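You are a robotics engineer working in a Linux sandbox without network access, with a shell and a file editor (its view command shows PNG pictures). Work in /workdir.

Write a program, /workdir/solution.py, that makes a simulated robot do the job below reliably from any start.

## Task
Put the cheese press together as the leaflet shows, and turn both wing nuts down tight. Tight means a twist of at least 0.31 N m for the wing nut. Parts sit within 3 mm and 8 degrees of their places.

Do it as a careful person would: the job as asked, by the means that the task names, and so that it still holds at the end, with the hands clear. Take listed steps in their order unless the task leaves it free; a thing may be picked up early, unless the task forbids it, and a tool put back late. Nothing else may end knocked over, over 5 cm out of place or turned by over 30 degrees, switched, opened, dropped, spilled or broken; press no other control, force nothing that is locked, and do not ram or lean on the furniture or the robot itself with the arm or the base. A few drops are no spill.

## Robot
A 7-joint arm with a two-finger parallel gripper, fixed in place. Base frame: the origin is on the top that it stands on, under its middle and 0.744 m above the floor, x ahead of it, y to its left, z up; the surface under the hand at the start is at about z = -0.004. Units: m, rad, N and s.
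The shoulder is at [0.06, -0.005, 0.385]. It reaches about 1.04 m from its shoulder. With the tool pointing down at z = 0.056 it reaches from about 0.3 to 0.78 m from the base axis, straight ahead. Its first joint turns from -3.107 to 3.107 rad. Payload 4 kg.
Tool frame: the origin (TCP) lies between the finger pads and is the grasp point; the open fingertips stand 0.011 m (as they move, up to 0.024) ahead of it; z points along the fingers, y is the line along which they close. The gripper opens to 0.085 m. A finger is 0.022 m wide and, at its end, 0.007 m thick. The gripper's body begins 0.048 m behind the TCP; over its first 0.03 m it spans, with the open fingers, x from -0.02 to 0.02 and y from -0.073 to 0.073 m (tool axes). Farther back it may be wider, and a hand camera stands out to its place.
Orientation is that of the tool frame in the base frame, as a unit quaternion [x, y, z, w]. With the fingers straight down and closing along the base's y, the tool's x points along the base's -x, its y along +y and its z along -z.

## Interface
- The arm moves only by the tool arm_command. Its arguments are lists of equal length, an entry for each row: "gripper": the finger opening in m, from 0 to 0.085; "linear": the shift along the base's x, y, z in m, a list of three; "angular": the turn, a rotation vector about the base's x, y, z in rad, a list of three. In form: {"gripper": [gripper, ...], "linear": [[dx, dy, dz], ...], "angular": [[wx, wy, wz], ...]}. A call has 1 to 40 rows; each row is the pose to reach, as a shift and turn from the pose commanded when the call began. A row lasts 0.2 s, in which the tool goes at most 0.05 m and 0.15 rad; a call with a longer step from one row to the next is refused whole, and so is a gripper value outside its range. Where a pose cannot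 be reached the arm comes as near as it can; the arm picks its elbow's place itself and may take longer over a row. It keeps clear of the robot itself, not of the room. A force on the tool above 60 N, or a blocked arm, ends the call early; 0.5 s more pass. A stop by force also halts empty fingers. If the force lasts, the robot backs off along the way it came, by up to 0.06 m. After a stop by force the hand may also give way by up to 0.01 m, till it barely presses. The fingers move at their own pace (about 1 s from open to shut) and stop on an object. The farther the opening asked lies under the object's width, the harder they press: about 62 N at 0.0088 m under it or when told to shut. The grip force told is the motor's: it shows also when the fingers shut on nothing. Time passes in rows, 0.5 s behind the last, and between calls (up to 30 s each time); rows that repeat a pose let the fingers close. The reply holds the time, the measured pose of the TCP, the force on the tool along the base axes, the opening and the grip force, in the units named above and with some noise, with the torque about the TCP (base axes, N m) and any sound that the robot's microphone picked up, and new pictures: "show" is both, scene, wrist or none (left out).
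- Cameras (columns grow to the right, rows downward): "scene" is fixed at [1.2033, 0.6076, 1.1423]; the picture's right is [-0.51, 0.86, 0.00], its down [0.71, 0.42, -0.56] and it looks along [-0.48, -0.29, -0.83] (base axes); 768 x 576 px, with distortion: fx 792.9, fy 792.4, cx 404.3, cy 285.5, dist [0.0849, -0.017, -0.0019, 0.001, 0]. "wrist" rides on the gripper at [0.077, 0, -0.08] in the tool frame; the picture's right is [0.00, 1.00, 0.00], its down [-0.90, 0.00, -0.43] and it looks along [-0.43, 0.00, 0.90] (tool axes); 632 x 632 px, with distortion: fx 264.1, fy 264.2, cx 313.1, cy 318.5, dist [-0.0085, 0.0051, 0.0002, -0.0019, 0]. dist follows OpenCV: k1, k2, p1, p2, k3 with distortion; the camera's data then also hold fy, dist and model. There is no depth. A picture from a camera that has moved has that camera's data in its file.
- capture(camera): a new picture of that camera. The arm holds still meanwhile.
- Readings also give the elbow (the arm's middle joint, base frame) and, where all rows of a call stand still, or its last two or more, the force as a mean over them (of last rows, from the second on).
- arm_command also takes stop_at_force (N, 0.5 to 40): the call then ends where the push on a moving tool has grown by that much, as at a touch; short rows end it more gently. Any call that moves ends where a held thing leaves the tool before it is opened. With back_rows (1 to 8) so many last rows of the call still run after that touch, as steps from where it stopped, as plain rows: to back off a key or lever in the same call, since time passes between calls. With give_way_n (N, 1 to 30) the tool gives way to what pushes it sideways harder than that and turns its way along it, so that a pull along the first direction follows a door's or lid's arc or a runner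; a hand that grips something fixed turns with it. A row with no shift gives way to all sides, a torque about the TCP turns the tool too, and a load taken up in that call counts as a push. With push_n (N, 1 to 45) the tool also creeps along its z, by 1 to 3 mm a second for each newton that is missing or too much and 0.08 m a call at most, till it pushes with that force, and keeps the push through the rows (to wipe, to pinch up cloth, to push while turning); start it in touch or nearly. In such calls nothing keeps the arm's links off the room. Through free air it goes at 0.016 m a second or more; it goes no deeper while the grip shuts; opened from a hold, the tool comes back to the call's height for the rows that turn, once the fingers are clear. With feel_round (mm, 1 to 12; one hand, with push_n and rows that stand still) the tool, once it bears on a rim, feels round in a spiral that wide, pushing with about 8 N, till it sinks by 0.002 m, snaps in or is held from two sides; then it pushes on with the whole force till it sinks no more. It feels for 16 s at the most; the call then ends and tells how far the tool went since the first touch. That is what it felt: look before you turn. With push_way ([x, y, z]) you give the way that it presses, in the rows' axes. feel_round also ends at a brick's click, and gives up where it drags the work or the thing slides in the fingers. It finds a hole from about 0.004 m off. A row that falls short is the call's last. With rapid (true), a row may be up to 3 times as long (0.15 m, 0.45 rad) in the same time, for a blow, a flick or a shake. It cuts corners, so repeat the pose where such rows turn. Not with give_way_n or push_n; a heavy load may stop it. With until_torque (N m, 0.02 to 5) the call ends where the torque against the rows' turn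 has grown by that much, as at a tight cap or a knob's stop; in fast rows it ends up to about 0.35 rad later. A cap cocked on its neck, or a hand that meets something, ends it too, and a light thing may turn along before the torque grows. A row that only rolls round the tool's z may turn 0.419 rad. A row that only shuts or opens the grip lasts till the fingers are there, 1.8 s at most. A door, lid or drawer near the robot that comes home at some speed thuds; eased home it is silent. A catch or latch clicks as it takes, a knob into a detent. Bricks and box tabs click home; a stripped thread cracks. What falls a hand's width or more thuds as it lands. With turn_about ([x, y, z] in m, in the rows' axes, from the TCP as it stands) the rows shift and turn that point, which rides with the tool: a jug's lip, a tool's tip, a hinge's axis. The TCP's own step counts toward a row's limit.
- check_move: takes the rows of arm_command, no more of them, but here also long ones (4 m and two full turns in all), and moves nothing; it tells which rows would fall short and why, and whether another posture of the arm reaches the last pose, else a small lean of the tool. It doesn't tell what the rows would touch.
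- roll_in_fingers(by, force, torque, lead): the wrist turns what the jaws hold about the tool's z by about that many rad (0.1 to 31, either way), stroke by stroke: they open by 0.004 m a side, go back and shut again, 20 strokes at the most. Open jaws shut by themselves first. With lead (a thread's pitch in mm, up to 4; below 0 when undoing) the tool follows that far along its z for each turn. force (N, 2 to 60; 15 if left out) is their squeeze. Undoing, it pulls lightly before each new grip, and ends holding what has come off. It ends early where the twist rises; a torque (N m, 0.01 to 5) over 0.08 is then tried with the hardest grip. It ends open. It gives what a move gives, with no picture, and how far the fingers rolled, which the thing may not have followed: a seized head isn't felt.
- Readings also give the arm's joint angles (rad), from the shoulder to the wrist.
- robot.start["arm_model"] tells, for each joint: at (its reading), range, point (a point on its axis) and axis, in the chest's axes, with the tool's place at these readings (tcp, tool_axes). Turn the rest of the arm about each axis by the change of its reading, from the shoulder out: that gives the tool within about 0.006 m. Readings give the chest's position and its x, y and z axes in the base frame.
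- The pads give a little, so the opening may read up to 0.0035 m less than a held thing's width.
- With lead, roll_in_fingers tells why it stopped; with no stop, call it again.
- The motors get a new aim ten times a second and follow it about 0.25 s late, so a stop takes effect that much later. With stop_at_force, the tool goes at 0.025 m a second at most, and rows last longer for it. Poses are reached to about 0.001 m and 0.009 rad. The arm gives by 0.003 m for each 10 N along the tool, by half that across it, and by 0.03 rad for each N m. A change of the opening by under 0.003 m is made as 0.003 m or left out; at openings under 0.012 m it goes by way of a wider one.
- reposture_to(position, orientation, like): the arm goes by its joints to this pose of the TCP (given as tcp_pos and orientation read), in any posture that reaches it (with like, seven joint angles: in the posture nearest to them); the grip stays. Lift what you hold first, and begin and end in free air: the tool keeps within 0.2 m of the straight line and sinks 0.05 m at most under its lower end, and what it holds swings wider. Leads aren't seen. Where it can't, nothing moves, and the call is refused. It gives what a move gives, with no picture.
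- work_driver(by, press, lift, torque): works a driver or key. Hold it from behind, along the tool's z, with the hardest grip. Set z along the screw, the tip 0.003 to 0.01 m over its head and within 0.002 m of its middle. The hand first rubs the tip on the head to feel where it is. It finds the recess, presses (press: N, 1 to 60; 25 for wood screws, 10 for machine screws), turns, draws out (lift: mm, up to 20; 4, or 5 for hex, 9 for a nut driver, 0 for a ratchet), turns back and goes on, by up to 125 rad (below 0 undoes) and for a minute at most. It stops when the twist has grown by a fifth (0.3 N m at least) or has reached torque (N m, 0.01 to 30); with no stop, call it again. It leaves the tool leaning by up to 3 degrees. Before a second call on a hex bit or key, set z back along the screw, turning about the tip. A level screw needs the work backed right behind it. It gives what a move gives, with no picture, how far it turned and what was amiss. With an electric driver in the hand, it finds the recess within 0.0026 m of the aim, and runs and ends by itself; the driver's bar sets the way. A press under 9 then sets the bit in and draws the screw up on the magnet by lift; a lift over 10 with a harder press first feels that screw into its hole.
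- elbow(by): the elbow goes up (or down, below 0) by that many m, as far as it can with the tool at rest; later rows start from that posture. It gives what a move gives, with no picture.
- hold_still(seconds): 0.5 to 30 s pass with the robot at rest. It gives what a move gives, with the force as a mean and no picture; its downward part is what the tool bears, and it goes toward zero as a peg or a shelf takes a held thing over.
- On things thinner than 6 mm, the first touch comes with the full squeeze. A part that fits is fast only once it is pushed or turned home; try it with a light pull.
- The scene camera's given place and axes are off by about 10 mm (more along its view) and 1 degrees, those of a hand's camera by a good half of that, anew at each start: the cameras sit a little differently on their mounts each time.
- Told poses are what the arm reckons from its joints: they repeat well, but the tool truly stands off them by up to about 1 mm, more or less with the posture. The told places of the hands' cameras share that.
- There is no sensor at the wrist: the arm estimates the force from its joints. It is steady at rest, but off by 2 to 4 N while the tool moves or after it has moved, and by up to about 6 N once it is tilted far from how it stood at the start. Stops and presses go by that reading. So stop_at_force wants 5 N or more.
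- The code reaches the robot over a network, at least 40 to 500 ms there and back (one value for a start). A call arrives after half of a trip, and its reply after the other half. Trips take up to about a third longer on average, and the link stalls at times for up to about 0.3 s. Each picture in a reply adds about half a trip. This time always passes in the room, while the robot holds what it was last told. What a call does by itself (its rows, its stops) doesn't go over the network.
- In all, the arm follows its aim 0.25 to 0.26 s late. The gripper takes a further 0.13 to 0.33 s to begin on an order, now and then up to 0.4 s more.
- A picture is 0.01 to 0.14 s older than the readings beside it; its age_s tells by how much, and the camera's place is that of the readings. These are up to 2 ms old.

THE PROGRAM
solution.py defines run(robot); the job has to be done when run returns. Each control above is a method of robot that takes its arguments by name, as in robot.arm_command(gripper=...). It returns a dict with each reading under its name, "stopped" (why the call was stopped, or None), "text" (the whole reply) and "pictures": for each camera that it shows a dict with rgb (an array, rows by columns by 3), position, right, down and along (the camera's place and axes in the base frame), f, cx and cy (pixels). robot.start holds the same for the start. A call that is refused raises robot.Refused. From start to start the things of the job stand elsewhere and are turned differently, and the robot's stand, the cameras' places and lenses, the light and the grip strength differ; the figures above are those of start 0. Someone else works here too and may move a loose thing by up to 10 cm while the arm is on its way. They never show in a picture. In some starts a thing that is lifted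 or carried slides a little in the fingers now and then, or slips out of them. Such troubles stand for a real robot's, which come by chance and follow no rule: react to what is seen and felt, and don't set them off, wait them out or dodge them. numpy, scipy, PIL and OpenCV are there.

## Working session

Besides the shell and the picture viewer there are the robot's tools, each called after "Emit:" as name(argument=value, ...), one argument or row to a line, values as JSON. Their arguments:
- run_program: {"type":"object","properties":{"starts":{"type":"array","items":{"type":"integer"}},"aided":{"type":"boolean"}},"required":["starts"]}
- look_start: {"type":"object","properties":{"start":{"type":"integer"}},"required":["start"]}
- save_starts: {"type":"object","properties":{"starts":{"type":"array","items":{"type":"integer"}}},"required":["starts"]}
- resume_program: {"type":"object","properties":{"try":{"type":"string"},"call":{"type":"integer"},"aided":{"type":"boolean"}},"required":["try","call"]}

Start 0 reads:
time: 0.0
tcp_pos: [0.4086, 0.1879, 0.2961]
orientation: [0.0, 1.0, 0.001, 0.001]
contact_force: [-0.1, 0.2, 0.0]
torque: [-0.03, -0.02, -0.01]
width: 0.0852
grip_force: 0.2
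joint angles: [0.054, 0.394, -0.59, 1.826, 0.257, 0.997, 2.393]
elbow: [0.218, 0.0019, 0.7749]
chest position: [0.0001, 0.0001, 0.3847]
chest axes: [[1.0, 0.0001, 0.0], [-0.0001, 1.0, 0.0], [0.0, 0.0, 1.0]]
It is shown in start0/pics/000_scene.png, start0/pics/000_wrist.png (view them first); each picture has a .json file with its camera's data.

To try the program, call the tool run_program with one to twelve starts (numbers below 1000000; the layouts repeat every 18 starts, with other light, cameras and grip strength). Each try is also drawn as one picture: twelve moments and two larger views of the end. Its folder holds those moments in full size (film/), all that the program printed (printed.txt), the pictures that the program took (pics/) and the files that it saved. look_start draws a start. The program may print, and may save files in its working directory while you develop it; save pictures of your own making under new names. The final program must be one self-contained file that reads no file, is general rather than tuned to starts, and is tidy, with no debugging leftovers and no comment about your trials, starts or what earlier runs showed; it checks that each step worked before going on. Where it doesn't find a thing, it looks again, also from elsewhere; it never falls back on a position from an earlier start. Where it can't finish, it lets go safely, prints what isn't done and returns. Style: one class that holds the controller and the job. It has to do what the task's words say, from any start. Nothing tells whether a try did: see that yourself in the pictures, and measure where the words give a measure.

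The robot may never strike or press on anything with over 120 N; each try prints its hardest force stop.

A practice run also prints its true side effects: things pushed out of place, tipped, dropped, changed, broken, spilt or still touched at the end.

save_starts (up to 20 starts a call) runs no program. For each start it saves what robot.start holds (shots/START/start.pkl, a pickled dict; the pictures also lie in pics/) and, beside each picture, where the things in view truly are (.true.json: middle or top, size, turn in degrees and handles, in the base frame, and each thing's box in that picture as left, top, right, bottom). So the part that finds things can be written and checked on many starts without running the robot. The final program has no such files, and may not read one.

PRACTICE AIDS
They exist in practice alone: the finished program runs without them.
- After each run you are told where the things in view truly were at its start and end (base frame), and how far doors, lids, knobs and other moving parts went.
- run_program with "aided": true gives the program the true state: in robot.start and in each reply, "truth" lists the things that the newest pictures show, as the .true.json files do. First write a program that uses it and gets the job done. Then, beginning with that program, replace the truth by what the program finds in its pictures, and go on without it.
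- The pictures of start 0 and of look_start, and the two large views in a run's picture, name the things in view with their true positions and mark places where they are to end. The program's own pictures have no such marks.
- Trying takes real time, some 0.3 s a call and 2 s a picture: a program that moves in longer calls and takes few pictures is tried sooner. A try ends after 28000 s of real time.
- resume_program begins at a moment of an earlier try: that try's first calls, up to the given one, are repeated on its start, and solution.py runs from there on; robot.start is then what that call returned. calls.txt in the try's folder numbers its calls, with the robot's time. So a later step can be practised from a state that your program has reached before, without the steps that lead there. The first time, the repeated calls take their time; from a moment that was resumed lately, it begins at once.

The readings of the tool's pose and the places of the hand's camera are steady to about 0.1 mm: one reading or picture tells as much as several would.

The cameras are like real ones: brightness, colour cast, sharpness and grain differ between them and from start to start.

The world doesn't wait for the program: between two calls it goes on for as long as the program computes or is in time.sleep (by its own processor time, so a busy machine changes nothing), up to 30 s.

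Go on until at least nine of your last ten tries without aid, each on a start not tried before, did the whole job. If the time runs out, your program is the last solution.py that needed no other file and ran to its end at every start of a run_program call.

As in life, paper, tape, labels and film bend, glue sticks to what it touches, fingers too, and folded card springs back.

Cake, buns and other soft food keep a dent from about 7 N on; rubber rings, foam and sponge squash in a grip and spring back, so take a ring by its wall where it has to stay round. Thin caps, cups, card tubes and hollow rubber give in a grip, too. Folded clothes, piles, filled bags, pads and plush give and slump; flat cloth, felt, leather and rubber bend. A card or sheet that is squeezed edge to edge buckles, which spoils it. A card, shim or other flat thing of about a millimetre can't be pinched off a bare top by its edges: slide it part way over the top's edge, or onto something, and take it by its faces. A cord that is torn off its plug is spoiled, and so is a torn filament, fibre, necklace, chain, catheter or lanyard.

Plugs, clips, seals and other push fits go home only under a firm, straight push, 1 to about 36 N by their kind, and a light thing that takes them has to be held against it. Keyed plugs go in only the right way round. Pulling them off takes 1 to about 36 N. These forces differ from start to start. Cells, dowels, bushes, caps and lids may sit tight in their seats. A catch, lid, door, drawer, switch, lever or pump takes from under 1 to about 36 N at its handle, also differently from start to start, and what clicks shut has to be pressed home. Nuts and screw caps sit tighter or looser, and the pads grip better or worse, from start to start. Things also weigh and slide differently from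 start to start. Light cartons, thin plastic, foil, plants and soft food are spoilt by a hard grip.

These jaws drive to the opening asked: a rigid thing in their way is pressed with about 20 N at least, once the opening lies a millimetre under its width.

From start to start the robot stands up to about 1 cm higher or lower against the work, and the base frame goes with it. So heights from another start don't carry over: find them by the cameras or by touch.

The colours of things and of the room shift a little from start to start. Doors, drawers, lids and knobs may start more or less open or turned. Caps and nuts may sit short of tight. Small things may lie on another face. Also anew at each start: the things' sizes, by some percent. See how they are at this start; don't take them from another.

```bash
cd /workdir; ls -laR . | head -50; for f in start0/pics/*.json; do echo $f; cat $f; echo; done; nproc; free -g; python3 -c "import cv2, scipy, numpy; print(cv2.__version__, scipy.__version__, numpy.__version__)"
```

```text
.:
total 16
drwxr-xr-x  4 agent agent 4096 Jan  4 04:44 .
drwxr-xr-x 22 root  root  4096 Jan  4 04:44 ..
drwxr-xr-x  2 agent agent 4096 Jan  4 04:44 pics
drwxr-xr-x  3 agent agent 4096 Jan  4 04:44 start0

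./pics:
total 8
drwxr-xr-x 2 agent agent 4096 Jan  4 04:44 .
drwxr-xr-x 4 agent agent 4096 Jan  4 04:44 ..

./start0:
total 12
drwxr-xr-x 3 agent agent 4096 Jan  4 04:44 .
drwxr-xr-x 4 agent agent 4096 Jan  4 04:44 ..
drwxr-xr-x 2 agent agent 4096 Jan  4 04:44 pics

./start0/pics:
total 1264
drwxr-xr-x 2 agent agent   4096 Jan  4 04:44 .
drwxr-xr-x 3 agent agent   4096 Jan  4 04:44 ..
-rw-r--r-- 1 agent agent    275 Jan  1  1970 000_scene.json
-rw-r--r-- 1 agent agent 724595 Jan  1  1970 000_scene.png
-rw-r--r-- 1 agent agent    275 Jan  1  1970 000_wrist.json
-rw-r--r-- 1 agent agent 552804 Jan  1  1970 000_wrist.png
start0/pics/000_scene.json
{"position": [1.2033, 0.6076, 1.1423], "right": [-0.5122, 0.8588, 0.0], "down": [0.7099, 0.4234, -0.5629], "along": [-0.4834, -0.2883, -0.8265], "f": 792.9, "cx": 404.3, "cy": 285.5, "fy": 792.4, "dist": [0.0849, -0.017, -0.0019, 0.001, 0], "model": "radial", "age_s": 0.074}
start0/pics/000_wrist.json
{"position": [0.3327, 0.1872, 0.3771], "right": [-0.0006, 1.0, 0.0046], "down": [0.9019, -0.0015, 0.4321], "along": [0.4321, 0.0044, -0.9019], "f": 264.1, "cx": 313.1, "cy": 318.5, "fy": 264.2, "dist": [-0.0085, 0.0051, 0.0002, -0.0019, 0], "model": "radial", "age_s": 0.026}
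2
               total        used        free      shared  buff/cache   available
Mem:               3           0           3           0           0           3
Swap:              0           0           0
4.12.0 1.16.1 2.3.5
```

View /workdir/start0/pics/000_scene.png

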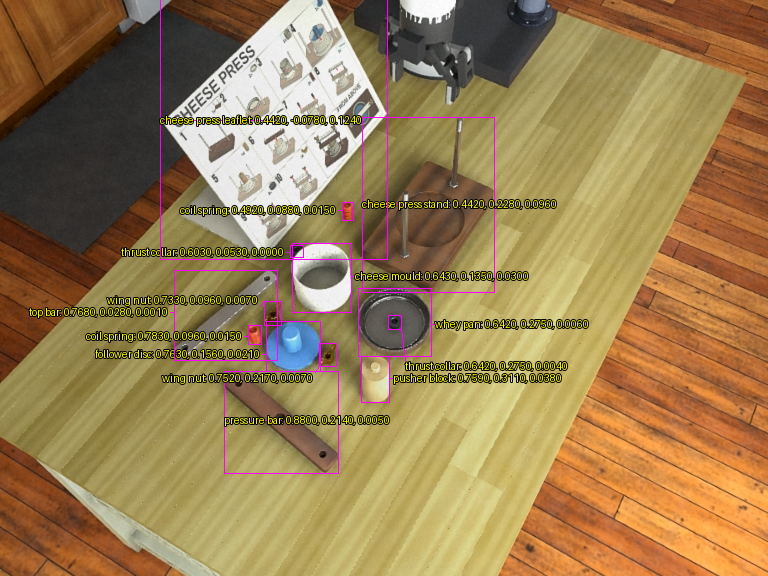

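View /workdir/start0/pics/000_wrist.png

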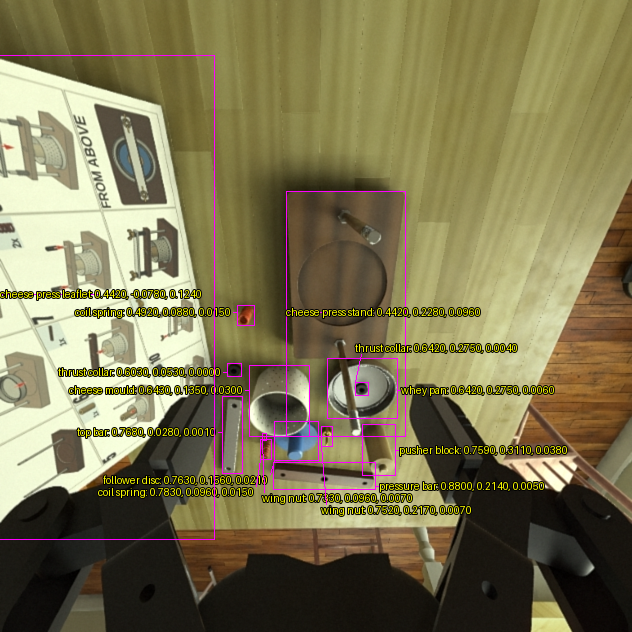

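Emit:
save_starts(
  starts=[0,1,2,3,4,5,6,7,8,9,10,11,12,13,14,15,16,17],
)

```text
shots/0: start.pkl, pics/000_scene.true.json, pics/000_wrist.true.json
shots/1: start.pkl, pics/000_scene.true.json, pics/000_wrist.true.json
shots/2: start.pkl, pics/000_scene.true.json, pics/000_wrist.true.json
shots/3: start.pkl, pics/000_scene.true.json, pics/000_wrist.true.json
shots/4: start.pkl, pics/000_scene.true.json, pics/000_wrist.true.json
shots/5: start.pkl, pics/000_scene.true.json, pics/000_wrist.true.json
shots/6: start.pkl, pics/000_scene.true.json, pics/000_wrist.true.json
shots/7: start.pkl, pics/000_scene.true.json, pics/000_wrist.true.json
shots/8: start.pkl, pics/000_scene.true.json, pics/000_wrist.true.json
shots/9: start.pkl, pics/000_scene.true.json, pics/000_wrist.true.json
shots/10: start.pkl, pics/000_scene.true.json, pics/000_wrist.true.json
shots/11: start.pkl, pics/000_scene.true.json, pics/000_wrist.true.json
shots/12: start.pkl, pics/000_scene.true.json, pics/000_wrist.true.json
shots/13: start.pkl, pics/000_scene.true.json, pics/000_wrist.true.json
shots/14: start.pkl, pics/000_scene.true.json, pics/000_wrist.true.json
shots/15: start.pkl, pics/000_scene.true.json, pics/000_wrist.true.json
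start 16: the simulator could not run this start; take another
shots/17: start.pkl, pics/000_scene.true.json, pics/000_wrist.true.json
```

```bash
cd /workdir; ls -R shots/0; cat shots/0/pics/000_scene.true.json; echo; python3 -c "
import pickle
d=pickle.load(open('shots/0/start.pkl','rb'))
for k,v in d.items():
    if k=='pictures':
        for c,p in v.items(): print(c,{a:(b if a!='rgb' else b.shape) for a,b in p.items()})
    else: print(k,v)
"
```

```text
shots/0:
pics
start.pkl

shots/0/pics:
000_scene.json
000_scene.png
000_scene.true.json
000_wrist.json
000_wrist.png
000_wrist.true.json
{"time_s": 0.0, "things": [{"name": "cheese press stand", "centre": [0.442, 0.228, 0.096], "size": [0.235, 0.141, 0.2], "yaw": -179.0, "tilt": 0, "foot_top_z": [-0.004, 0.196], "box": [362, 117, 494, 292]}, {"name": "whey pan", "centre": [0.642, 0.275, 0.006], "size": [0.12, 0.12, 0.019], "yaw": 91.0, "tilt": 0, "foot_top_z": [-0.004, 0.015], "box": [358, 288, 431, 356]}, {"name": "cheese mould", "centre": [0.643, 0.135, 0.03], "size": [0.094, 0.094, 0.068], "yaw": 1.0, "tilt": 0, "foot_top_z": [-0.004, 0.064], "box": [292, 243, 351, 312]}, {"name": "follower disc", "centre": [0.763, 0.156, 0.021], "size": [0.087, 0.087, 0.05], "yaw": 91.0, "tilt": 0, "foot_top_z": [-0.004, 0.046], "box": [266, 321, 320, 371]}, {"name": "pusher block", "centre": [0.759, 0.311, 0.038], "size": [0.043, 0.043, 0.084], "yaw": -40.0, "tilt": 0, "foot_top_z": [-0.004, 0.08], "box": [361, 356, 389, 402]}, {"name": "pressure bar", "centre": [0.88, 0.214, 0.005], "size": [0.217, 0.032, 0.017], "yaw": 80.0, "tilt": 0, "foot_top_z": [-0.004, 0.013], "box": [224, 371, 338, 473]}, {"name": "top bar", "centre": [0.768, 0.028, 0.001], "size": [0.209, 0.024, 0.009], "yaw": -11.0, "tilt": 0, "foot_top_z": [-0.004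, 0.006], "box": [174, 270, 277, 360]}, {"name": "coil spring", "centre": [0.492, 0.088, 0.015], "size": [0.018, 0.017, 0.038], "yaw": 147.0, "tilt": 0, "foot_top_z": [-0.004, 0.034], "box": [342, 202, 353, 220]}, {"name": "thrust collar", "centre": [0.603, 0.053, 0.0], "size": [0.023, 0.021, 0.008], "yaw": 53.0, "tilt": 0, "foot_top_z": [-0.004, 0.005], "box": [290, 245, 303, 257]}, {"name": "coil spring", "centre": [0.783, 0.096, 0.015], "size": [0.018, 0.017, 0.038], "yaw": -89.0, "tilt": 0, "foot_top_z": [-0.004, 0.034], "box": [248, 325, 261, 344]}, {"name": "thrust collar", "centre": [0.642, 0.275, 0.004], "size": [0.023, 0.021, 0.008], "yaw": 91.0, "tilt": 0, "foot_top_z": [0.0, 0.008], "box": [388, 315, 401, 329]}, {"name": "wing nut", "centre": [0.733, 0.096, 0.007], "size": [0.044, 0.019, 0.023], "yaw": 1.0, "tilt": 0, "foot_top_z": [-0.004, 0.019], "box": [264, 301, 281, 325]}, {"name": "wing nut", "centre": [0.752, 0.217, 0.007], "size": [0.044, 0.019, 0.023], "yaw": 179.0, "tilt": 0, "foot_top_z": [-0.004, 0.019], "box": [319, 343, 336, 366]}, {"name": "cheese press leaflet", "centre": [0.442, -0.078, 0.124], "size": [0.406, 0.186, 0.257], "yaw": 180.0, "tilt": 0, "foot_top_z": [-0.004, 0.253], "box": [160, -21, 387, 259]}]}
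stopped None
text time: 0.0
tcp_pos: [0.4086, 0.1879, 0.2961]
orientation: [0.0, 1.0, 0.001, 0.001]
contact_force: [-0.1, 0.2, 0.0]
torque: [-0.03, -0.02, -0.01]
width: 0.0852
grip_force: 0.2
joint angles: [0.054, 0.394, -0.59, 1.826, 0.257, 0.997, 2.393]
elbow: [0.218, 0.0019, 0.7749]
chest position: [0.0001, 0.0001, 0.3847]
chest axes: [[1.0, 0.0001, 0.0], [-0.0001, 1.0, 0.0], [0.0, 0.0, 1.0]]
time 0.0
tcp_pos [0.4086, 0.1879, 0.2961]
orientation [0.0, 1.0, 0.001, 0.001]
contact_force [-0.1, 0.2, 0.0]
torque [-0.03, -0.02, -0.01]
width 0.0852
grip_force 0.2
joint angles [0.054, 0.394, -0.59, 1.826, 0.257, 0.997, 2.393]
elbow [0.218, 0.0019, 0.7749]
chest position [0.0001, 0.0001, 0.3847]
chest axes [[1.0, 0.0001, 0.0], [-0.0001, 1.0, 0.0], [0.0, 0.0, 1.0]]
scene {'position': array([1.2033, 0.6076, 1.1423]), 'right': array([-0.5122,  0.8588,  0.    ]), 'down': array([ 0.7099,  0.4234, -0.5629]), 'along': array([-0.4834, -0.2883, -0.8265]), 'f': 792.9, 'cx': 404.3, 'cy': 285.5, 'fy': 792.4, 'dist': array([ 0.0849, -0.017 , -0.0019,  0.001 ,  0.    ]), 'model': 'radial', 'age_s': 0.074, 'rgb': (576, 768, 3)}
wrist {'position': array([0.3327, 0.1872, 0.3771]), 'right': array([-6.0e-04,  1.0e+00,  4.6e-03]), 'down': array([ 0.9019, -0.0015,  0.4321]), 'along': array([ 0.4321,  0.0044, -0.9019]), 'f': 264.1, 'cx': 313.1, 'cy': 318.5, 'fy': 264.2, 'dist': array([-0.0085,  0.0051,  0.0002, -0.0019,  0.    ]), 'model': 'radial', 'age_s': 0.026, 'rgb': (632, 632, 3)}
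arm_model {'at': [0.05376, 0.3941, -0.58992, 1.82596, 0.25674, 0.99606, 2.39285], 'range': [[-3.05433, 3.05433], [-2.19911, 2.19911], [-3.05433, 3.05433], [0.03491, 2.53073], [-3.05433, 3.05433], [-2.04204, 2.04204], [-3.05433, 3.05433]], 'point': [[0.06, 0.0, -0.1283], [0.0603, -0.0054, 0.0], [0.1413, -0.0074, 0.1943], [0.2184, 0.0021, 0.3899], [0.3432, 0.1264, 0.2783], [0.4083, 0.1872, 0.2209], [0.4084, 0.1876, 0.0535]], 'axis': [[0.0, 0.0, 1.0], [-0.0538, 0.9986, 0.0], [-0.3834, -0.0207, -0.9233], [-0.5576, 0.8022, 0.2136], [-0.6156, -0.5722, 0.5419], [-0.6807, 0.7326, 0.0002], [-0.0014, -0.0016, 1.0]], 'slides': [False, False, False, False, False, False, False], 'tcp': [0.4086, 0.1878, -0.0886], 'tool_axes': [[-1.0, 0.0001, -0.0014], [0.0001, 1.0, 0.0016], [0.0014, 0.0016, -1.0]]}
```

```bash
cd /workdir; mkdir -p v; python3 -c "
import pickle,cv2,numpy as np,glob
ims=[]
for s in [0,1,2,3,4,5,6,7,8,9,10,11,12,13,14,15,17]:
    d=pickle.load(open(f'shots/{s}/start.pkl','rb'))
    im=d['pictures']['scene']['rgb'][:,:,::-1].copy()
    cv2.putText(im,str(s),(10,40),0,1.4,(0,0,255),3)
    ims.append(im)
ims.append(ims[0]*0)
for k in range(3):
    g=ims[k*6:k*6+6]
    cv2.imwrite(f'v/sc{k}.png',np.vstack([np.hstack(g[0:2]),np.hstack(g[2:4]),np.hstack(g[4:6])]))
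"
```

```text
(no output)
```

View /workdir/v/sc0.png

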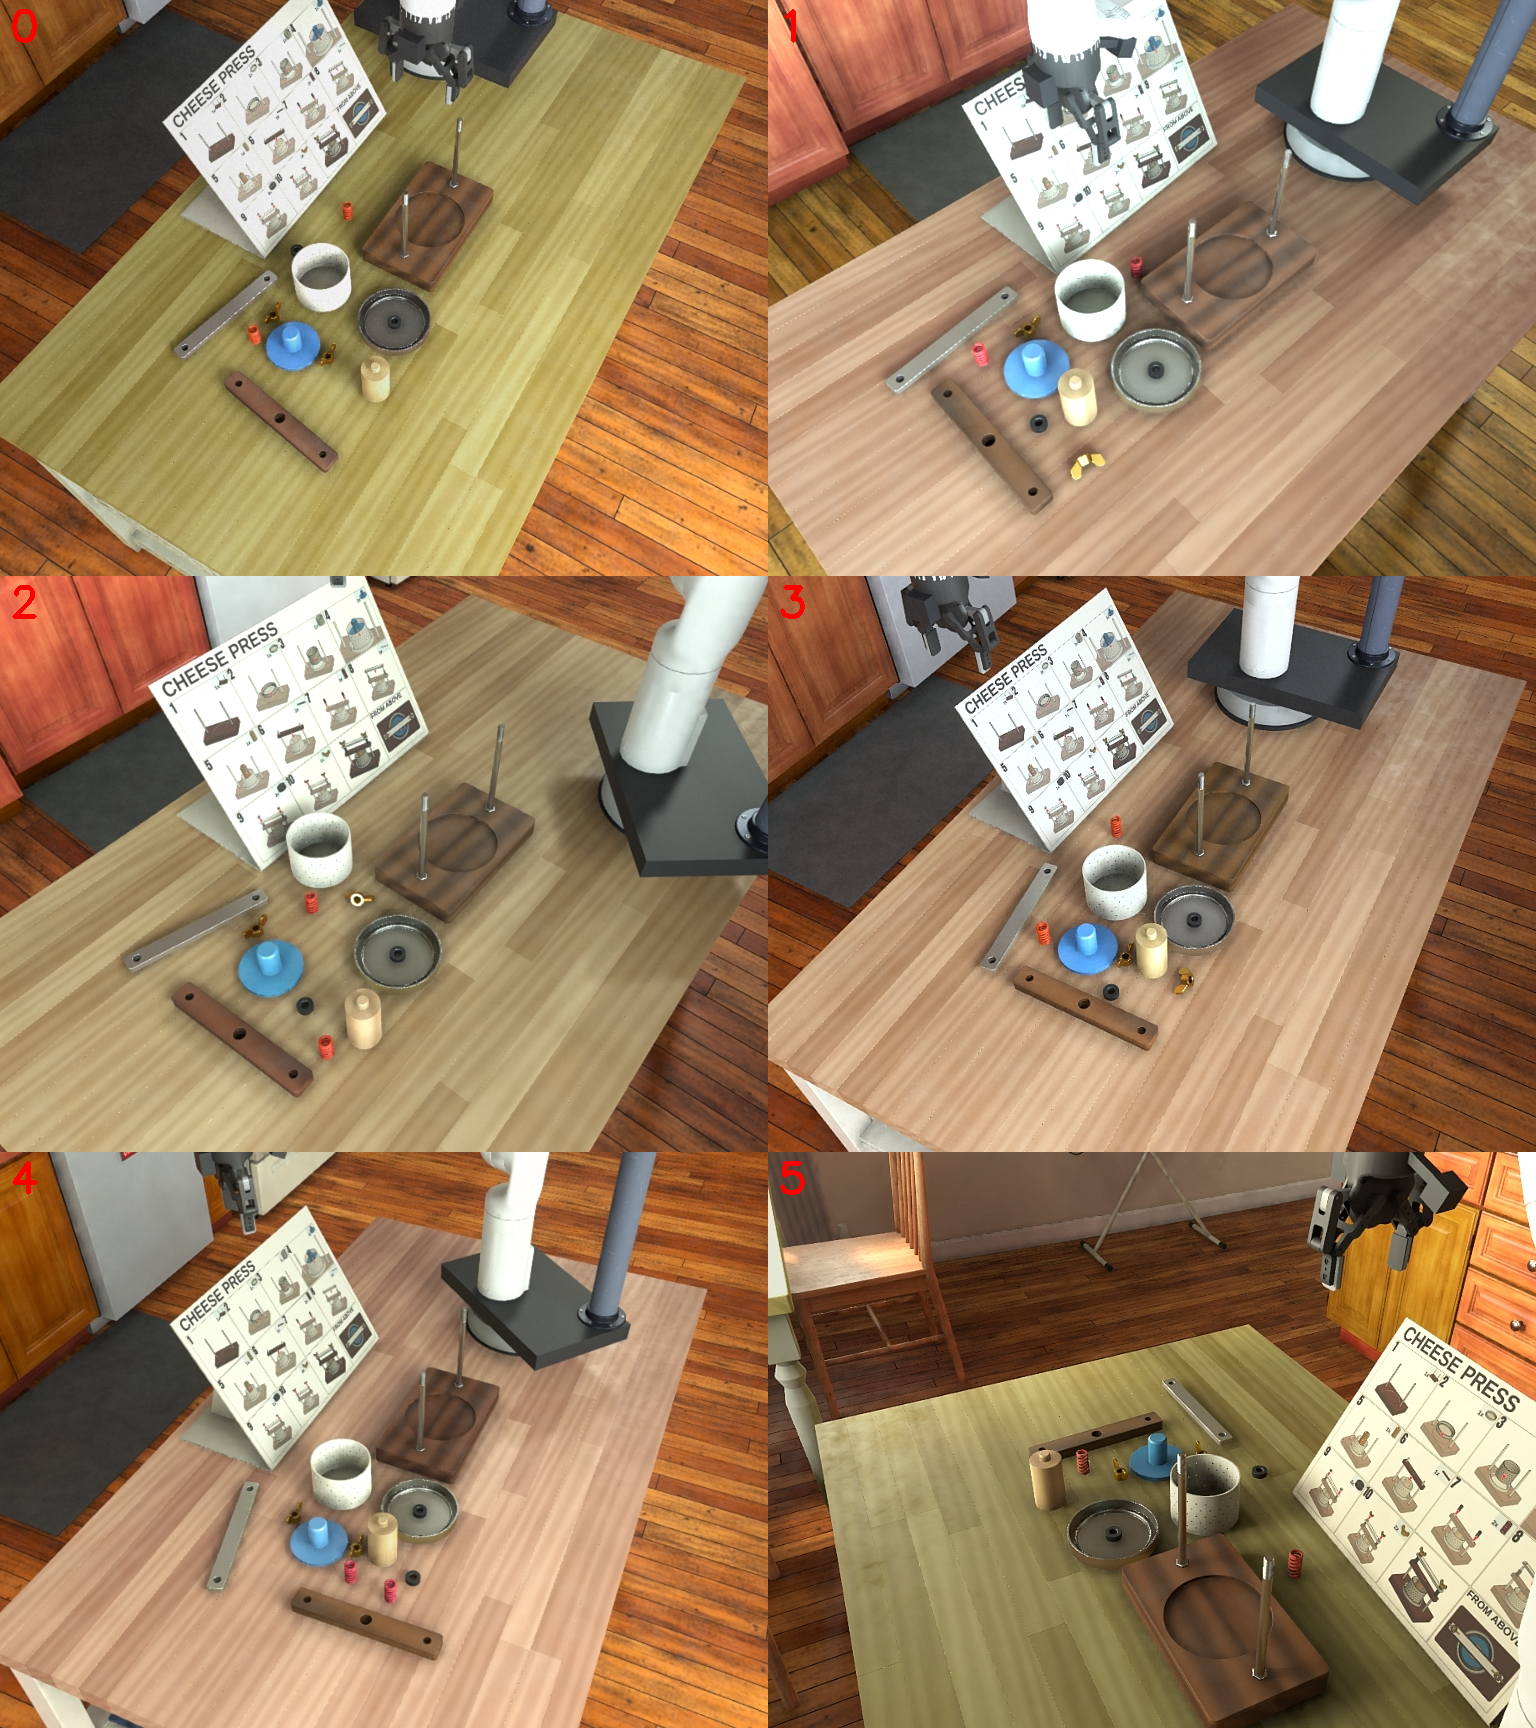

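View /workdir/v/sc1.png

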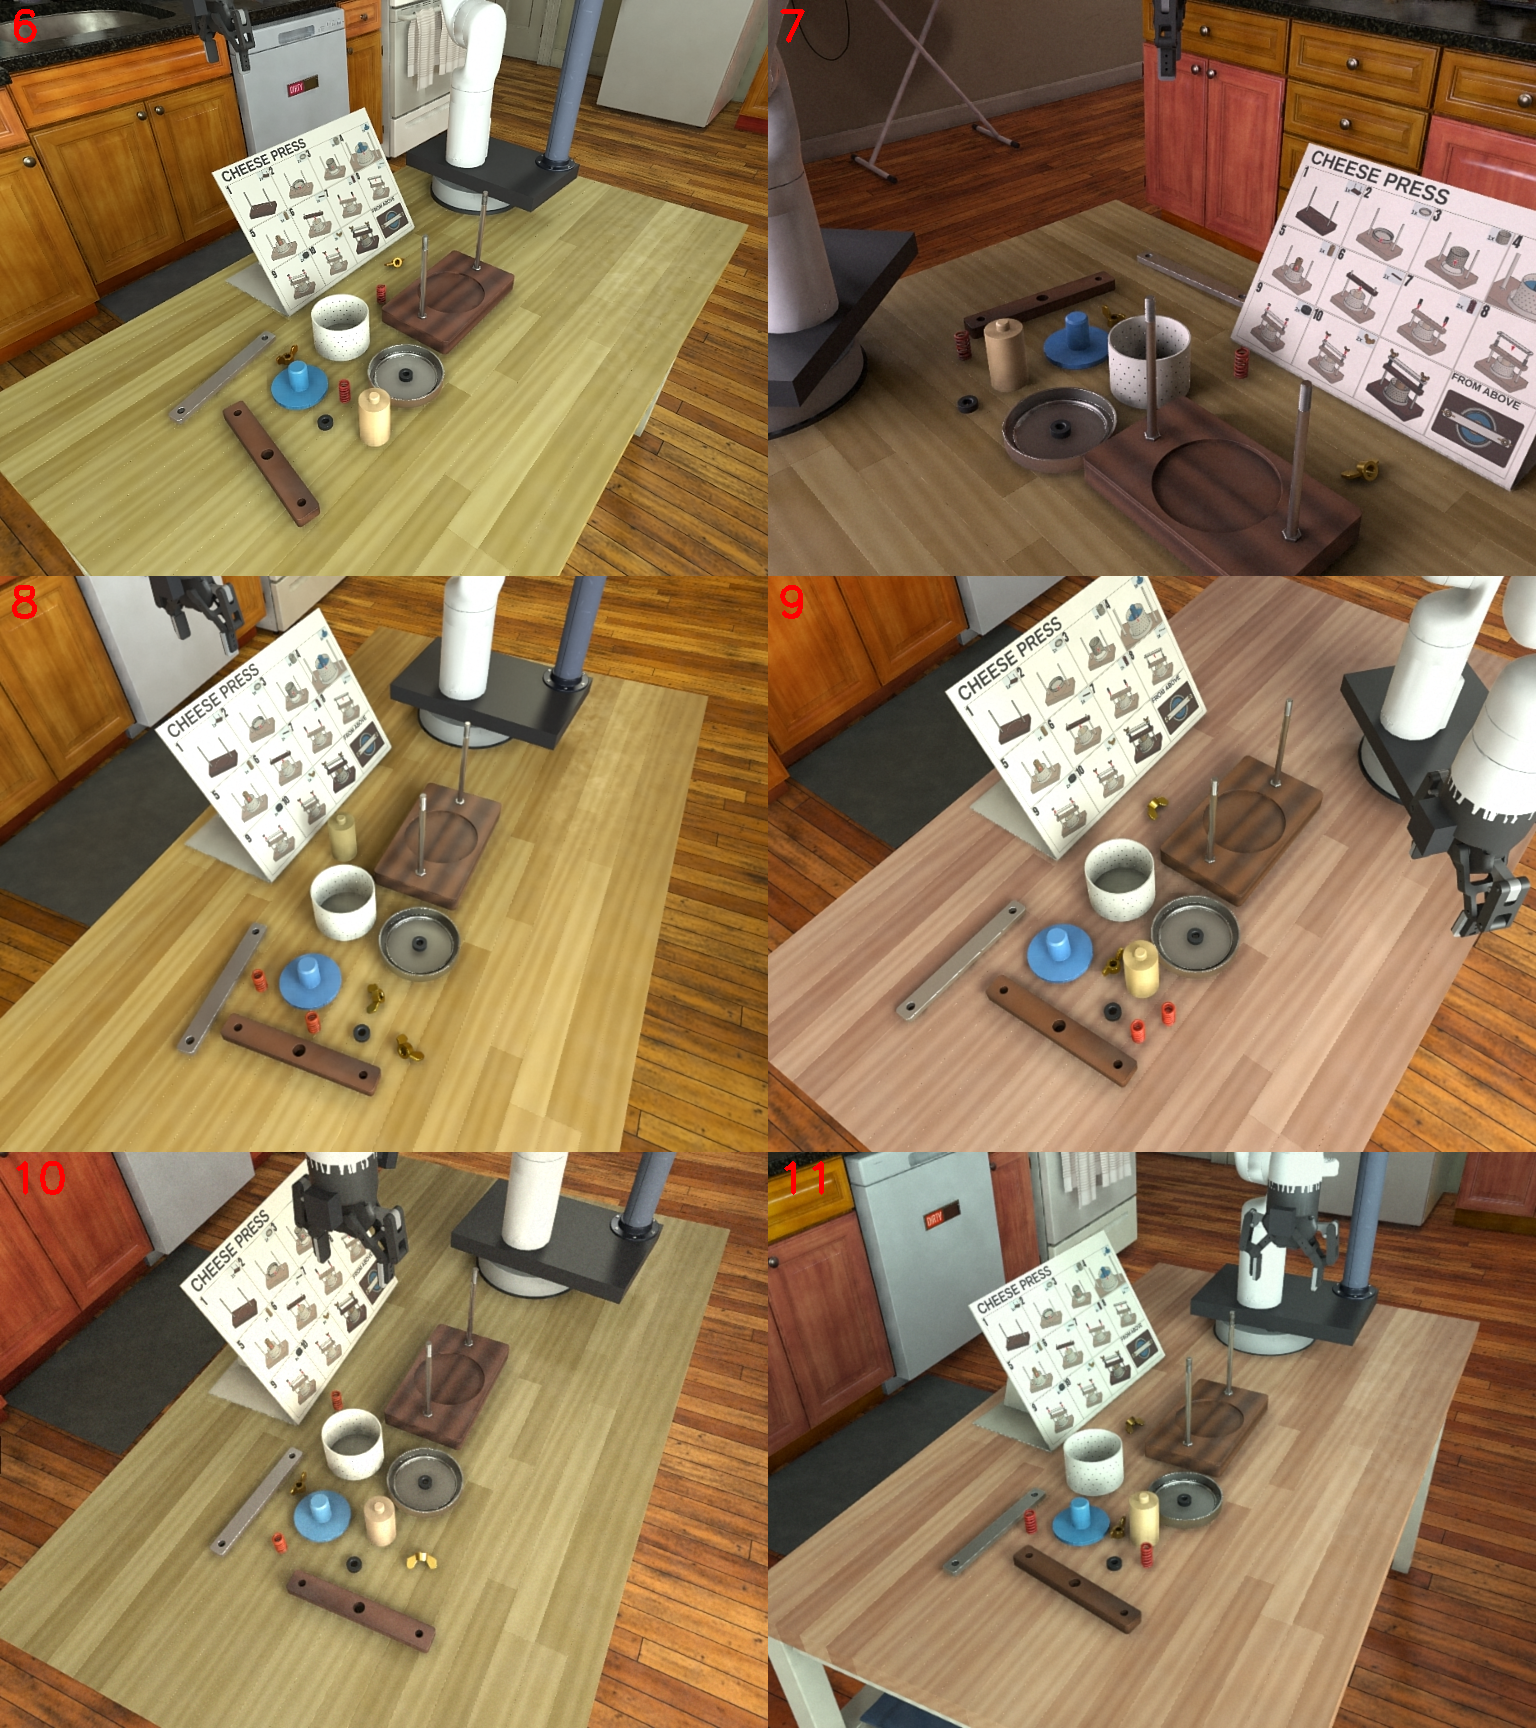

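```bash
cd /workdir; python3 -c "
import json,pickle
for s in [0,1,2,3,4,5,6,7,8,9,10,11,12,13,14,15,17]:
    d=pickle.load(open(f'shots/{s}/start.pkl','rb'))
    t=json.load(open(f'shots/{s}/pics/000_scene.true.json'))['things']
    print('==',s,d['tcp_pos'],d['orientation'],d['pictures']['scene']['position'])
    if s<4:
      for o in t: print('  ',o['name'],o['centre'],o['size'],o['yaw'],o['tilt'],o['foot_top_z'][0])
    else:
      for o in t:
        if o['name'] in('wing nut','cheese press stand','pressure bar') or o['tilt']: print('  ',o['name'],o['centre'],o['size'],o['yaw'],o['tilt'],o['foot_top_z'][0])
      print('  n',len(t))
"
```

```text
== 0 [0.4086, 0.1879, 0.2961] [0.0, 1.0, 0.001, 0.001] [1.2033 0.6076 1.1423]
   cheese press stand [0.442, 0.228, 0.096] [0.235, 0.141, 0.2] -179.0 0 -0.004
   whey pan [0.642, 0.275, 0.006] [0.12, 0.12, 0.019] 91.0 0 -0.004
   cheese mould [0.643, 0.135, 0.03] [0.094, 0.094, 0.068] 1.0 0 -0.004
   follower disc [0.763, 0.156, 0.021] [0.087, 0.087, 0.05] 91.0 0 -0.004
   pusher block [0.759, 0.311, 0.038] [0.043, 0.043, 0.084] -40.0 0 -0.004
   pressure bar [0.88, 0.214, 0.005] [0.217, 0.032, 0.017] 80.0 0 -0.004
   top bar [0.768, 0.028, 0.001] [0.209, 0.024, 0.009] -11.0 0 -0.004
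   coil spring [0.492, 0.088, 0.015] [0.018, 0.017, 0.038] 147.0 0 -0.004
   thrust collar [0.603, 0.053, 0.0] [0.023, 0.021, 0.008] 53.0 0 -0.004
   coil spring [0.783, 0.096, 0.015] [0.018, 0.017, 0.038] -89.0 0 -0.004
   thrust collar [0.642, 0.275, 0.004] [0.023, 0.021, 0.008] 91.0 0 0.0
   wing nut [0.733, 0.096, 0.007] [0.044, 0.019, 0.023] 1.0 0 -0.004
   wing nut [0.752, 0.217, 0.007] [0.044, 0.019, 0.023] 179.0 0 -0.004
   cheese press leaflet [0.442, -0.078, 0.124] [0.406, 0.186, 0.257] 180.0 0 -0.004
== 1 [0.5355, -0.09, 0.2577] [0.001, 1.0, 0.002, -0.001] [0.9201 0.4684 0.8641]
   cheese press stand [0.397, 0.08, 0.1] [0.248, 0.149, 0.21] -180.0 0 -0.005
   whey pan [0.597, 0.125, 0.005] [0.127, 0.127, 0.02] -180.0 0 -0.005
   cheese mould [0.597, -0.015, 0.03] [0.099, 0.099, 0.071] 0.0 0 -0.005
   follower disc [0.717, 0.006, 0.021] [0.091, 0.091, 0.053] -180.0 0 -0.005
   pusher block [0.713, 0.098, 0.039] [0.046, 0.046, 0.088] -92.0 0 -0.005
   pressure bar [0.831, 0.056, 0.004] [0.228, 0.034, 0.018] -90.0 0 -0.005
   top bar [0.772, -0.116, 0.0] [0.22, 0.026, 0.01] 6.0 0 -0.005
   coil spring [0.5, -0.025, 0.014] [0.018, 0.018, 0.04] -170.0 0 -0.005
   thrust collar [0.767, 0.076, -0.001] [0.024, 0.023, 0.009] 90.0 0 -0.005
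   coil spring [0.765, -0.058, 0.014] [0.018, 0.018, 0.04] -90.0 0 -0.005
   thrust collar [0.597, 0.125, 0.003] [0.024, 0.023, 0.009] 90.0 0 -0.001
   wing nut [0.688, -0.054, 0.007] [0.046, 0.02, 0.024] 0.0 0 -0.005
   wing nut [0.757, 0.165, 0.002] [0.046, 0.02, 0.024] 167.0 119 -0.012
   cheese press leaflet [0.399, -0.219, 0.122] [0.402, 0.184, 0.254] -174.0 0 -0.005
== 2 [0.524, -0.1544, 0.3267] [-0.001, 1.0, -0.001, 0.002] [0.4671 0.809  0.8028]
   cheese press stand [0.358, 0.109, 0.095] [0.231, 0.139, 0.196] -130.0 0 -0.003
   whey pan [0.452, 0.291, 0.006] [0.118, 0.118, 0.019] 140.0 0 -0.003
   cheese mould [0.563, 0.121, 0.03] [0.093, 0.093, 0.067] 50.0 0 -0.003
   follower disc [0.621, 0.306, 0.021] [0.085, 0.085, 0.049] -130.0 0 -0.003
   pusher block [0.496, 0.403, 0.038] [0.043, 0.043, 0.082] -46.0 0 -0.003
   pressure bar [0.648, 0.407, 0.005] [0.213, 0.031, 0.017] 142.0 0 -0.003
   top bar [0.727, 0.239, 0.001] [0.205, 0.024, 0.009] 34.0 0 -0.003
   coil spring [0.572, 0.209, 0.015] [0.017, 0.016, 0.037] -146.0 0 -0.003
   thrust collar [0.572, 0.364, 0.001] [0.022, 0.021, 0.008] 132.0 0 -0.003
   coil spring [0.541, 0.429, 0.015] [0.017, 0.016, 0.037] -121.0 0 -0.003
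   thrust collar [0.452, 0.291, 0.005] [0.022, 0.021, 0.008] 140.0 0 0.001
   wing nut [0.648, 0.244, 0.008] [0.043, 0.018, 0.022] 50.0 0 -0.003
   wing nut [0.506, 0.19, 0.004] [0.043, 0.018, 0.022] -14.0 119 -0.01
   cheese press leaflet [0.592, -0.087, 0.129] [0.417, 0.191, 0.264] -130.0 0 -0.003
== 3 [0.5107, -0.3178, 0.2909] [-0.001, 1.0, -0.001, 0.001] [1.2487 0.4367 0.9774]
   cheese press stand [0.392, 0.077, 0.095] [0.244, 0.147, 0.207] -180.0 0 -0.008
   whey pan [0.592, 0.123, 0.002] [0.125, 0.125, 0.02] 90.0 0 -0.008
   cheese mould [0.601, -0.012, 0.027] [0.098, 0.098, 0.07] 1.0 0 -0.008
   follower disc [0.712, 0.003, 0.018] [0.09, 0.09, 0.052] -180.0 0 -0.008
   pusher block [0.692, 0.103, 0.035] [0.045, 0.045, 0.087] -90.0 0 -0.008
   pressure bar [0.802, 0.053, 0.001] [0.225, 0.033, 0.018] 90.0 0 -0.008
   top bar [0.706, -0.123, -0.003] [0.217, 0.025, 0.01] 8.0 0 -0.008
   coil spring [0.483, -0.081, 0.011] [0.018, 0.017, 0.039] -149.0 0 -0.008
   thrust collar [0.762, 0.073, -0.004] [0.023, 0.022, 0.009] 90.0 0 -0.008
   coil spring [0.728, -0.065, 0.011] [0.018, 0.017, 0.039] -68.0 0 -0.008
   thrust collar [0.592, 0.123, 0.0] [0.023, 0.022, 0.009] 90.0 0 -0.004
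   wing nut [0.697, 0.158, -0.001] [0.045, 0.02, 0.023] 15.0 119 -0.015
   wing nut [0.702, 0.063, 0.004] [0.045, 0.02, 0.023] -180.0 0 -0.008
   cheese press leaflet [0.37, -0.232, 0.117] [0.395, 0.181, 0.25] 176.0 0 -0.008
== 4 [0.5289, -0.1251, 0.31] [0.0, 1.0, 0.0, 0.0] [0.8633 1.0979 0.9918]
   cheese press stand [0.313, 0.209, 0.099] [0.242, 0.145, 0.205] -141.0 0 -0.003
   pressure bar [0.608, 0.518, 0.005] [0.223, 0.033, 0.017] -49.0 0 -0.003
   wing nut [0.623, 0.285, 0.008] [0.045, 0.019, 0.023] 39.0 0 -0.003
   wing nut [0.564, 0.391, 0.008] [0.045, 0.019, 0.023] -141.0 0 -0.003
  n 14
== 5 [0.5015, -0.2095, 0.3491] [0.0, 1.0, 0.0, 0.0] [-0.0527  0.3566  0.6612]
   cheese press stand [0.414, 0.027, 0.093] [0.231, 0.139, 0.196] 175.0 0 -0.005
   pressure bar [0.825, -0.023, 0.003] [0.213, 0.031, 0.017] 87.0 0 -0.005
   wing nut [0.703, -0.137, 0.006] [0.043, 0.018, 0.022] -10.0 0 -0.005
   wing nut [0.729, -0.013, 0.006] [0.043, 0.018, 0.022] 177.0 0 -0.005
  n 14
== 6 [0.4752, -0.2632, 0.3524] [0.0, 1.0, 0.0, 0.0] [1.0767 0.652  0.6453]
   cheese press stand [0.405, 0.217, 0.092] [0.24, 0.144, 0.203] -177.0 0 -0.009
   pressure bar [0.844, 0.227, -0.001] [0.221, 0.033, 0.017] 79.0 0 -0.009
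   wing nut [0.7, 0.098, 0.002] [0.045, 0.019, 0.023] 3.0 0 -0.009
   wing nut [0.373, 0.053, -0.002] [0.045, 0.019, 0.023] -19.0 119 -0.016
  n 14
== 7 [0.4763, 0.2606, 0.336] [0.0, 1.0, 0.0, -0.001] [ 0.5724 -0.7623  0.6075]
   cheese press stand [0.557, -0.17, 0.1] [0.249, 0.149, 0.211] -42.0 0 -0.006
   pressure bar [0.298, 0.199, 0.003] [0.229, 0.034, 0.018] -139.0 0 -0.006
   wing nut [0.406, 0.165, 0.006] [0.046, 0.02, 0.024] 142.0 0 -0.006
   wing nut [0.712, -0.107, 0.002] [0.046, 0.02, 0.024] -142.0 119 -0.013
  n 14
== 8 [0.4051, -0.2911, 0.2853] [0.001, 1.0, 0.0, 0.0] [1.019  0.3939 0.7616]
   cheese press stand [0.382, 0.117, 0.098] [0.239, 0.143, 0.203] -175.0 0 -0.003
   pressure bar [0.803, 0.119, 0.006] [0.22, 0.033, 0.017] 98.0 0 -0.003
   wing nut [0.729, 0.241, 0.004] [0.045, 0.019, 0.023] -109.0 119 -0.01
   wing nut [0.687, 0.164, 0.004] [0.045, 0.019, 0.023] 29.0 119 -0.01
  n 14
== 9 [0.2799, 0.4349, 0.3228] [0.0, 1.0, 0.0, 0.0] [0.6214 0.7524 0.9006]
   cheese press stand [0.351, 0.082, 0.1] [0.249, 0.15, 0.211] -139.0 0 -0.006
   pressure bar [0.68, 0.35, 0.003] [0.229, 0.034, 0.018] 134.0 0 -0.006
   wing nut [0.474, -0.001, 0.002] [0.046, 0.02, 0.024] -134.0 119 -0.013
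   wing nut [0.595, 0.273, 0.006] [0.046, 0.02, 0.024] -136.0 0 -0.006
  n 13
== 10 [0.5404, -0.0519, 0.3436] [0.0, 1.0, 0.001, 0.001] [1.0252 0.3306 0.8139]
   cheese press stand [0.397, 0.02, 0.098] [0.237, 0.142, 0.201] -175.0 0 -0.003
   pressure bar [0.818, 0.108, 0.006] [0.218, 0.032, 0.017] -83.0 0 -0.003
   wing nut [0.698, -0.087, 0.009] [0.044, 0.019, 0.023] 5.0 0 -0.003
   wing nut [0.71, 0.146, 0.004] [0.044, 0.019, 0.023] 120.0 119 -0.009
  n 14
== 11 [0.4188, 0.1524, 0.3215] [0.0, 1.0, 0.0, 0.0] [1.5274 0.4576 0.8153]
   cheese press stand [0.422, 0.036, 0.101] [0.238, 0.143, 0.202] 178.0 0 0.0
   pressure bar [0.862, 0.013, 0.008] [0.219, 0.032, 0.017] 77.0 0 0.0
   wing nut [0.461, -0.096, 0.007] [0.044, 0.019, 0.023] 167.0 119 -0.007
   wing nut [0.732, 0.013, 0.011] [0.044, 0.019, 0.023] 178.0 0 0.0
  n 13
== 12 [0.5438, 0.0113, 0.316] [0.0, 1.0, 0.001, 0.002] [0.1249 0.3822 0.8649]
   cheese press stand [0.385, 0.086, 0.103] [0.248, 0.149, 0.211] 177.0 0 -0.002
   pressure bar [0.827, 0.136, 0.007] [0.229, 0.034, 0.018] 91.0 0 -0.002
   wing nut [0.668, -0.063, 0.01] [0.046, 0.02, 0.024] -3.0 0 -0.002
   wing nut [0.702, 0.148, 0.005] [0.046, 0.02, 0.024] 11.0 119 -0.009
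  n 14
== 13 [0.5297, -0.1223, 0.2976] [0.0, 1.0, 0.0, 0.0] [1.3155 0.5589 1.0253]
   cheese press stand [0.374, 0.085, 0.102] [0.246, 0.148, 0.209] -179.0 0 -0.002
   pressure bar [0.813, 0.11, 0.007] [0.227, 0.034, 0.018] 91.0 0 -0.002
   wing nut [0.344, -0.045, 0.005] [0.046, 0.02, 0.024] 91.0 119 -0.009
   wing nut [0.7, 0.083, 0.01] [0.046, 0.02, 0.024] 177.0 0 -0.002
  n 14
== 14 [0.456, -0.36, 0.2761] [0.0, 1.0, 0.0, 0.0] [1.1303 0.4033 0.678 ]
   cheese press stand [0.395, 0.078, 0.094] [0.237, 0.142, 0.201] -178.0 0 -0.006
   pressure bar [0.816, 0.068, 0.002] [0.218, 0.032, 0.017] 94.0 0 -0.006
   wing nut [0.441, -0.071, 0.001] [0.044, 0.019, 0.023] -92.0 119 -0.013
   wing nut [0.705, 0.072, 0.005] [0.044, 0.019, 0.023] -178.0 0 -0.006
  n 14
== 15 [0.4687, 0.2754, 0.3274] [-0.001, 1.0, 0.0, 0.0] [1.0086 0.2531 0.8486]
   cheese press stand [0.39, 0.065, 0.097] [0.231, 0.139, 0.196] -179.0 0 -0.001
   pressure bar [0.828, 0.095, 0.007] [0.212, 0.031, 0.017] -85.0 0 -0.001
   wing nut [0.763, 0.088, 0.006] [0.043, 0.018, 0.022] 168.0 119 -0.007
   wing nut [0.7, 0.057, 0.01] [0.043, 0.018, 0.022] -179.0 0 -0.001
  n 13
== 17 [0.4618, 0.3423, 0.3425] [0.0, 1.0, 0.0, 0.0] [-0.2884  0.229   0.6617]
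   cheese press stand [0.331, 0.209, 0.1] [0.237, 0.142, 0.201] -129.0 0 -0.001
   pressure bar [0.621, 0.54, 0.008] [0.218, 0.032, 0.017] 156.0 0 -0.001
   wing nut [0.619, 0.349, 0.011] [0.044, 0.019, 0.023] 51.0 0 -0.001
   wing nut [0.538, 0.44, 0.011] [0.044, 0.019, 0.023] -129.0 0 -0.001
  n 14
```

```bash
cd /workdir; cat > lib.py <<'EOF'
import numpy as np, cv2, json, pickle, time
from scipy.spatial.transform import Rotation as Rot
CAM=np.array([0.077,0,-0.08])
def down(yaw):
    """tool down; yaw=0: camera on the robot's side (-x), fingers closing along y"""
    return Rot.from_euler('z',yaw).as_matrix()@np.diag([-1.,1,-1])
class Arm:
    def __init__(s,robot):
        s.r=robot; s.last=robot.start
        s.p=np.array(robot.start['tcp_pos'],float); s.R=Rot.from_quat(robot.start['orientation']).as_matrix(); s.g=0.085
    def meas(s):
        return np.array(s.last['tcp_pos'],float),Rot.from_quat(s.last['orientation']).as_matrix()
    def sync(s):
        s.p,s.R=s.meas()
    def go(s,p=None,R=None,g=None,v=0.04,w=0.13,hold=0,**kw):
        p=s.p if p is None else np.array(p,float); R=s.R if R is None else R; g=s.g if g is None else g
        while True:
            d=p-s.p; rv=Rot.from_matrix(R@s.R.T).as_rotvec()
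            n=max(1,int(np.ceil(max(np.linalg.norm(d)/v,np.linalg.norm(rv)/w))))
            m=min(n,40-hold); fr=[(i+1)/n for i in range(m)]+[m/n]*hold
            k=dict(kw)
            if m<n: k.pop('show',None)
            s.last=s.r.arm_command(gripper=[g]*len(fr),linear=[(d*f).tolist() for f in fr],angular=[(rv*f).tolist() for f in fr],**k)
            s.g=g
            if s.last['stopped']:
                print('STOP',s.last['stopped']); s.sync(); return s.last
            s.p=s.p+d*fr[-1]; s.R=Rot.from_rotvec(rv*fr[-1]).as_matrix()@s.R
            if m==n: return s.last
    def look(s,target,dist,yaw,pitch=0.0):
        """camera looks at target from dist; tool down, pitched"""
        R=down(yaw)@Rot.from_euler('y',pitch).as_matrix()
        al=R@np.array([-0.43,0,0.903])
        c=np.array(target)-al*dist
        return s.go(c-R@CAM,R,show='wrist',hold=2)
def things(robot):
    return robot.start['truth']
EOF
cat > solution.py <<'EOF'
import sys,os; sys.path.insert(0,'/workdir')
from lib import *
def run(robot):
    print(os.getcwd())
    print(robot.start['truth'])
    a=Arm(robot)
    a.go([0.44,0.2,0.36])
    for tx,tz,ty,d in [(0.442,0.13,-0.06,0.26),(0.54,0.17,-0.085,0.15),(0.44,0.17,-0.085,0.15),(0.34,0.17,-0.085,0.15),(0.34,0.08,-0.03,0.16),(0.44,0.08,-0.03,0.16),(0.54,0.08,-0.03,0.16)]:
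        r=a.look([tx,ty,tz],d+0.03,-np.pi/2,-0.35)
        print(r['text'])
EOF
```

```text
(no output)
```

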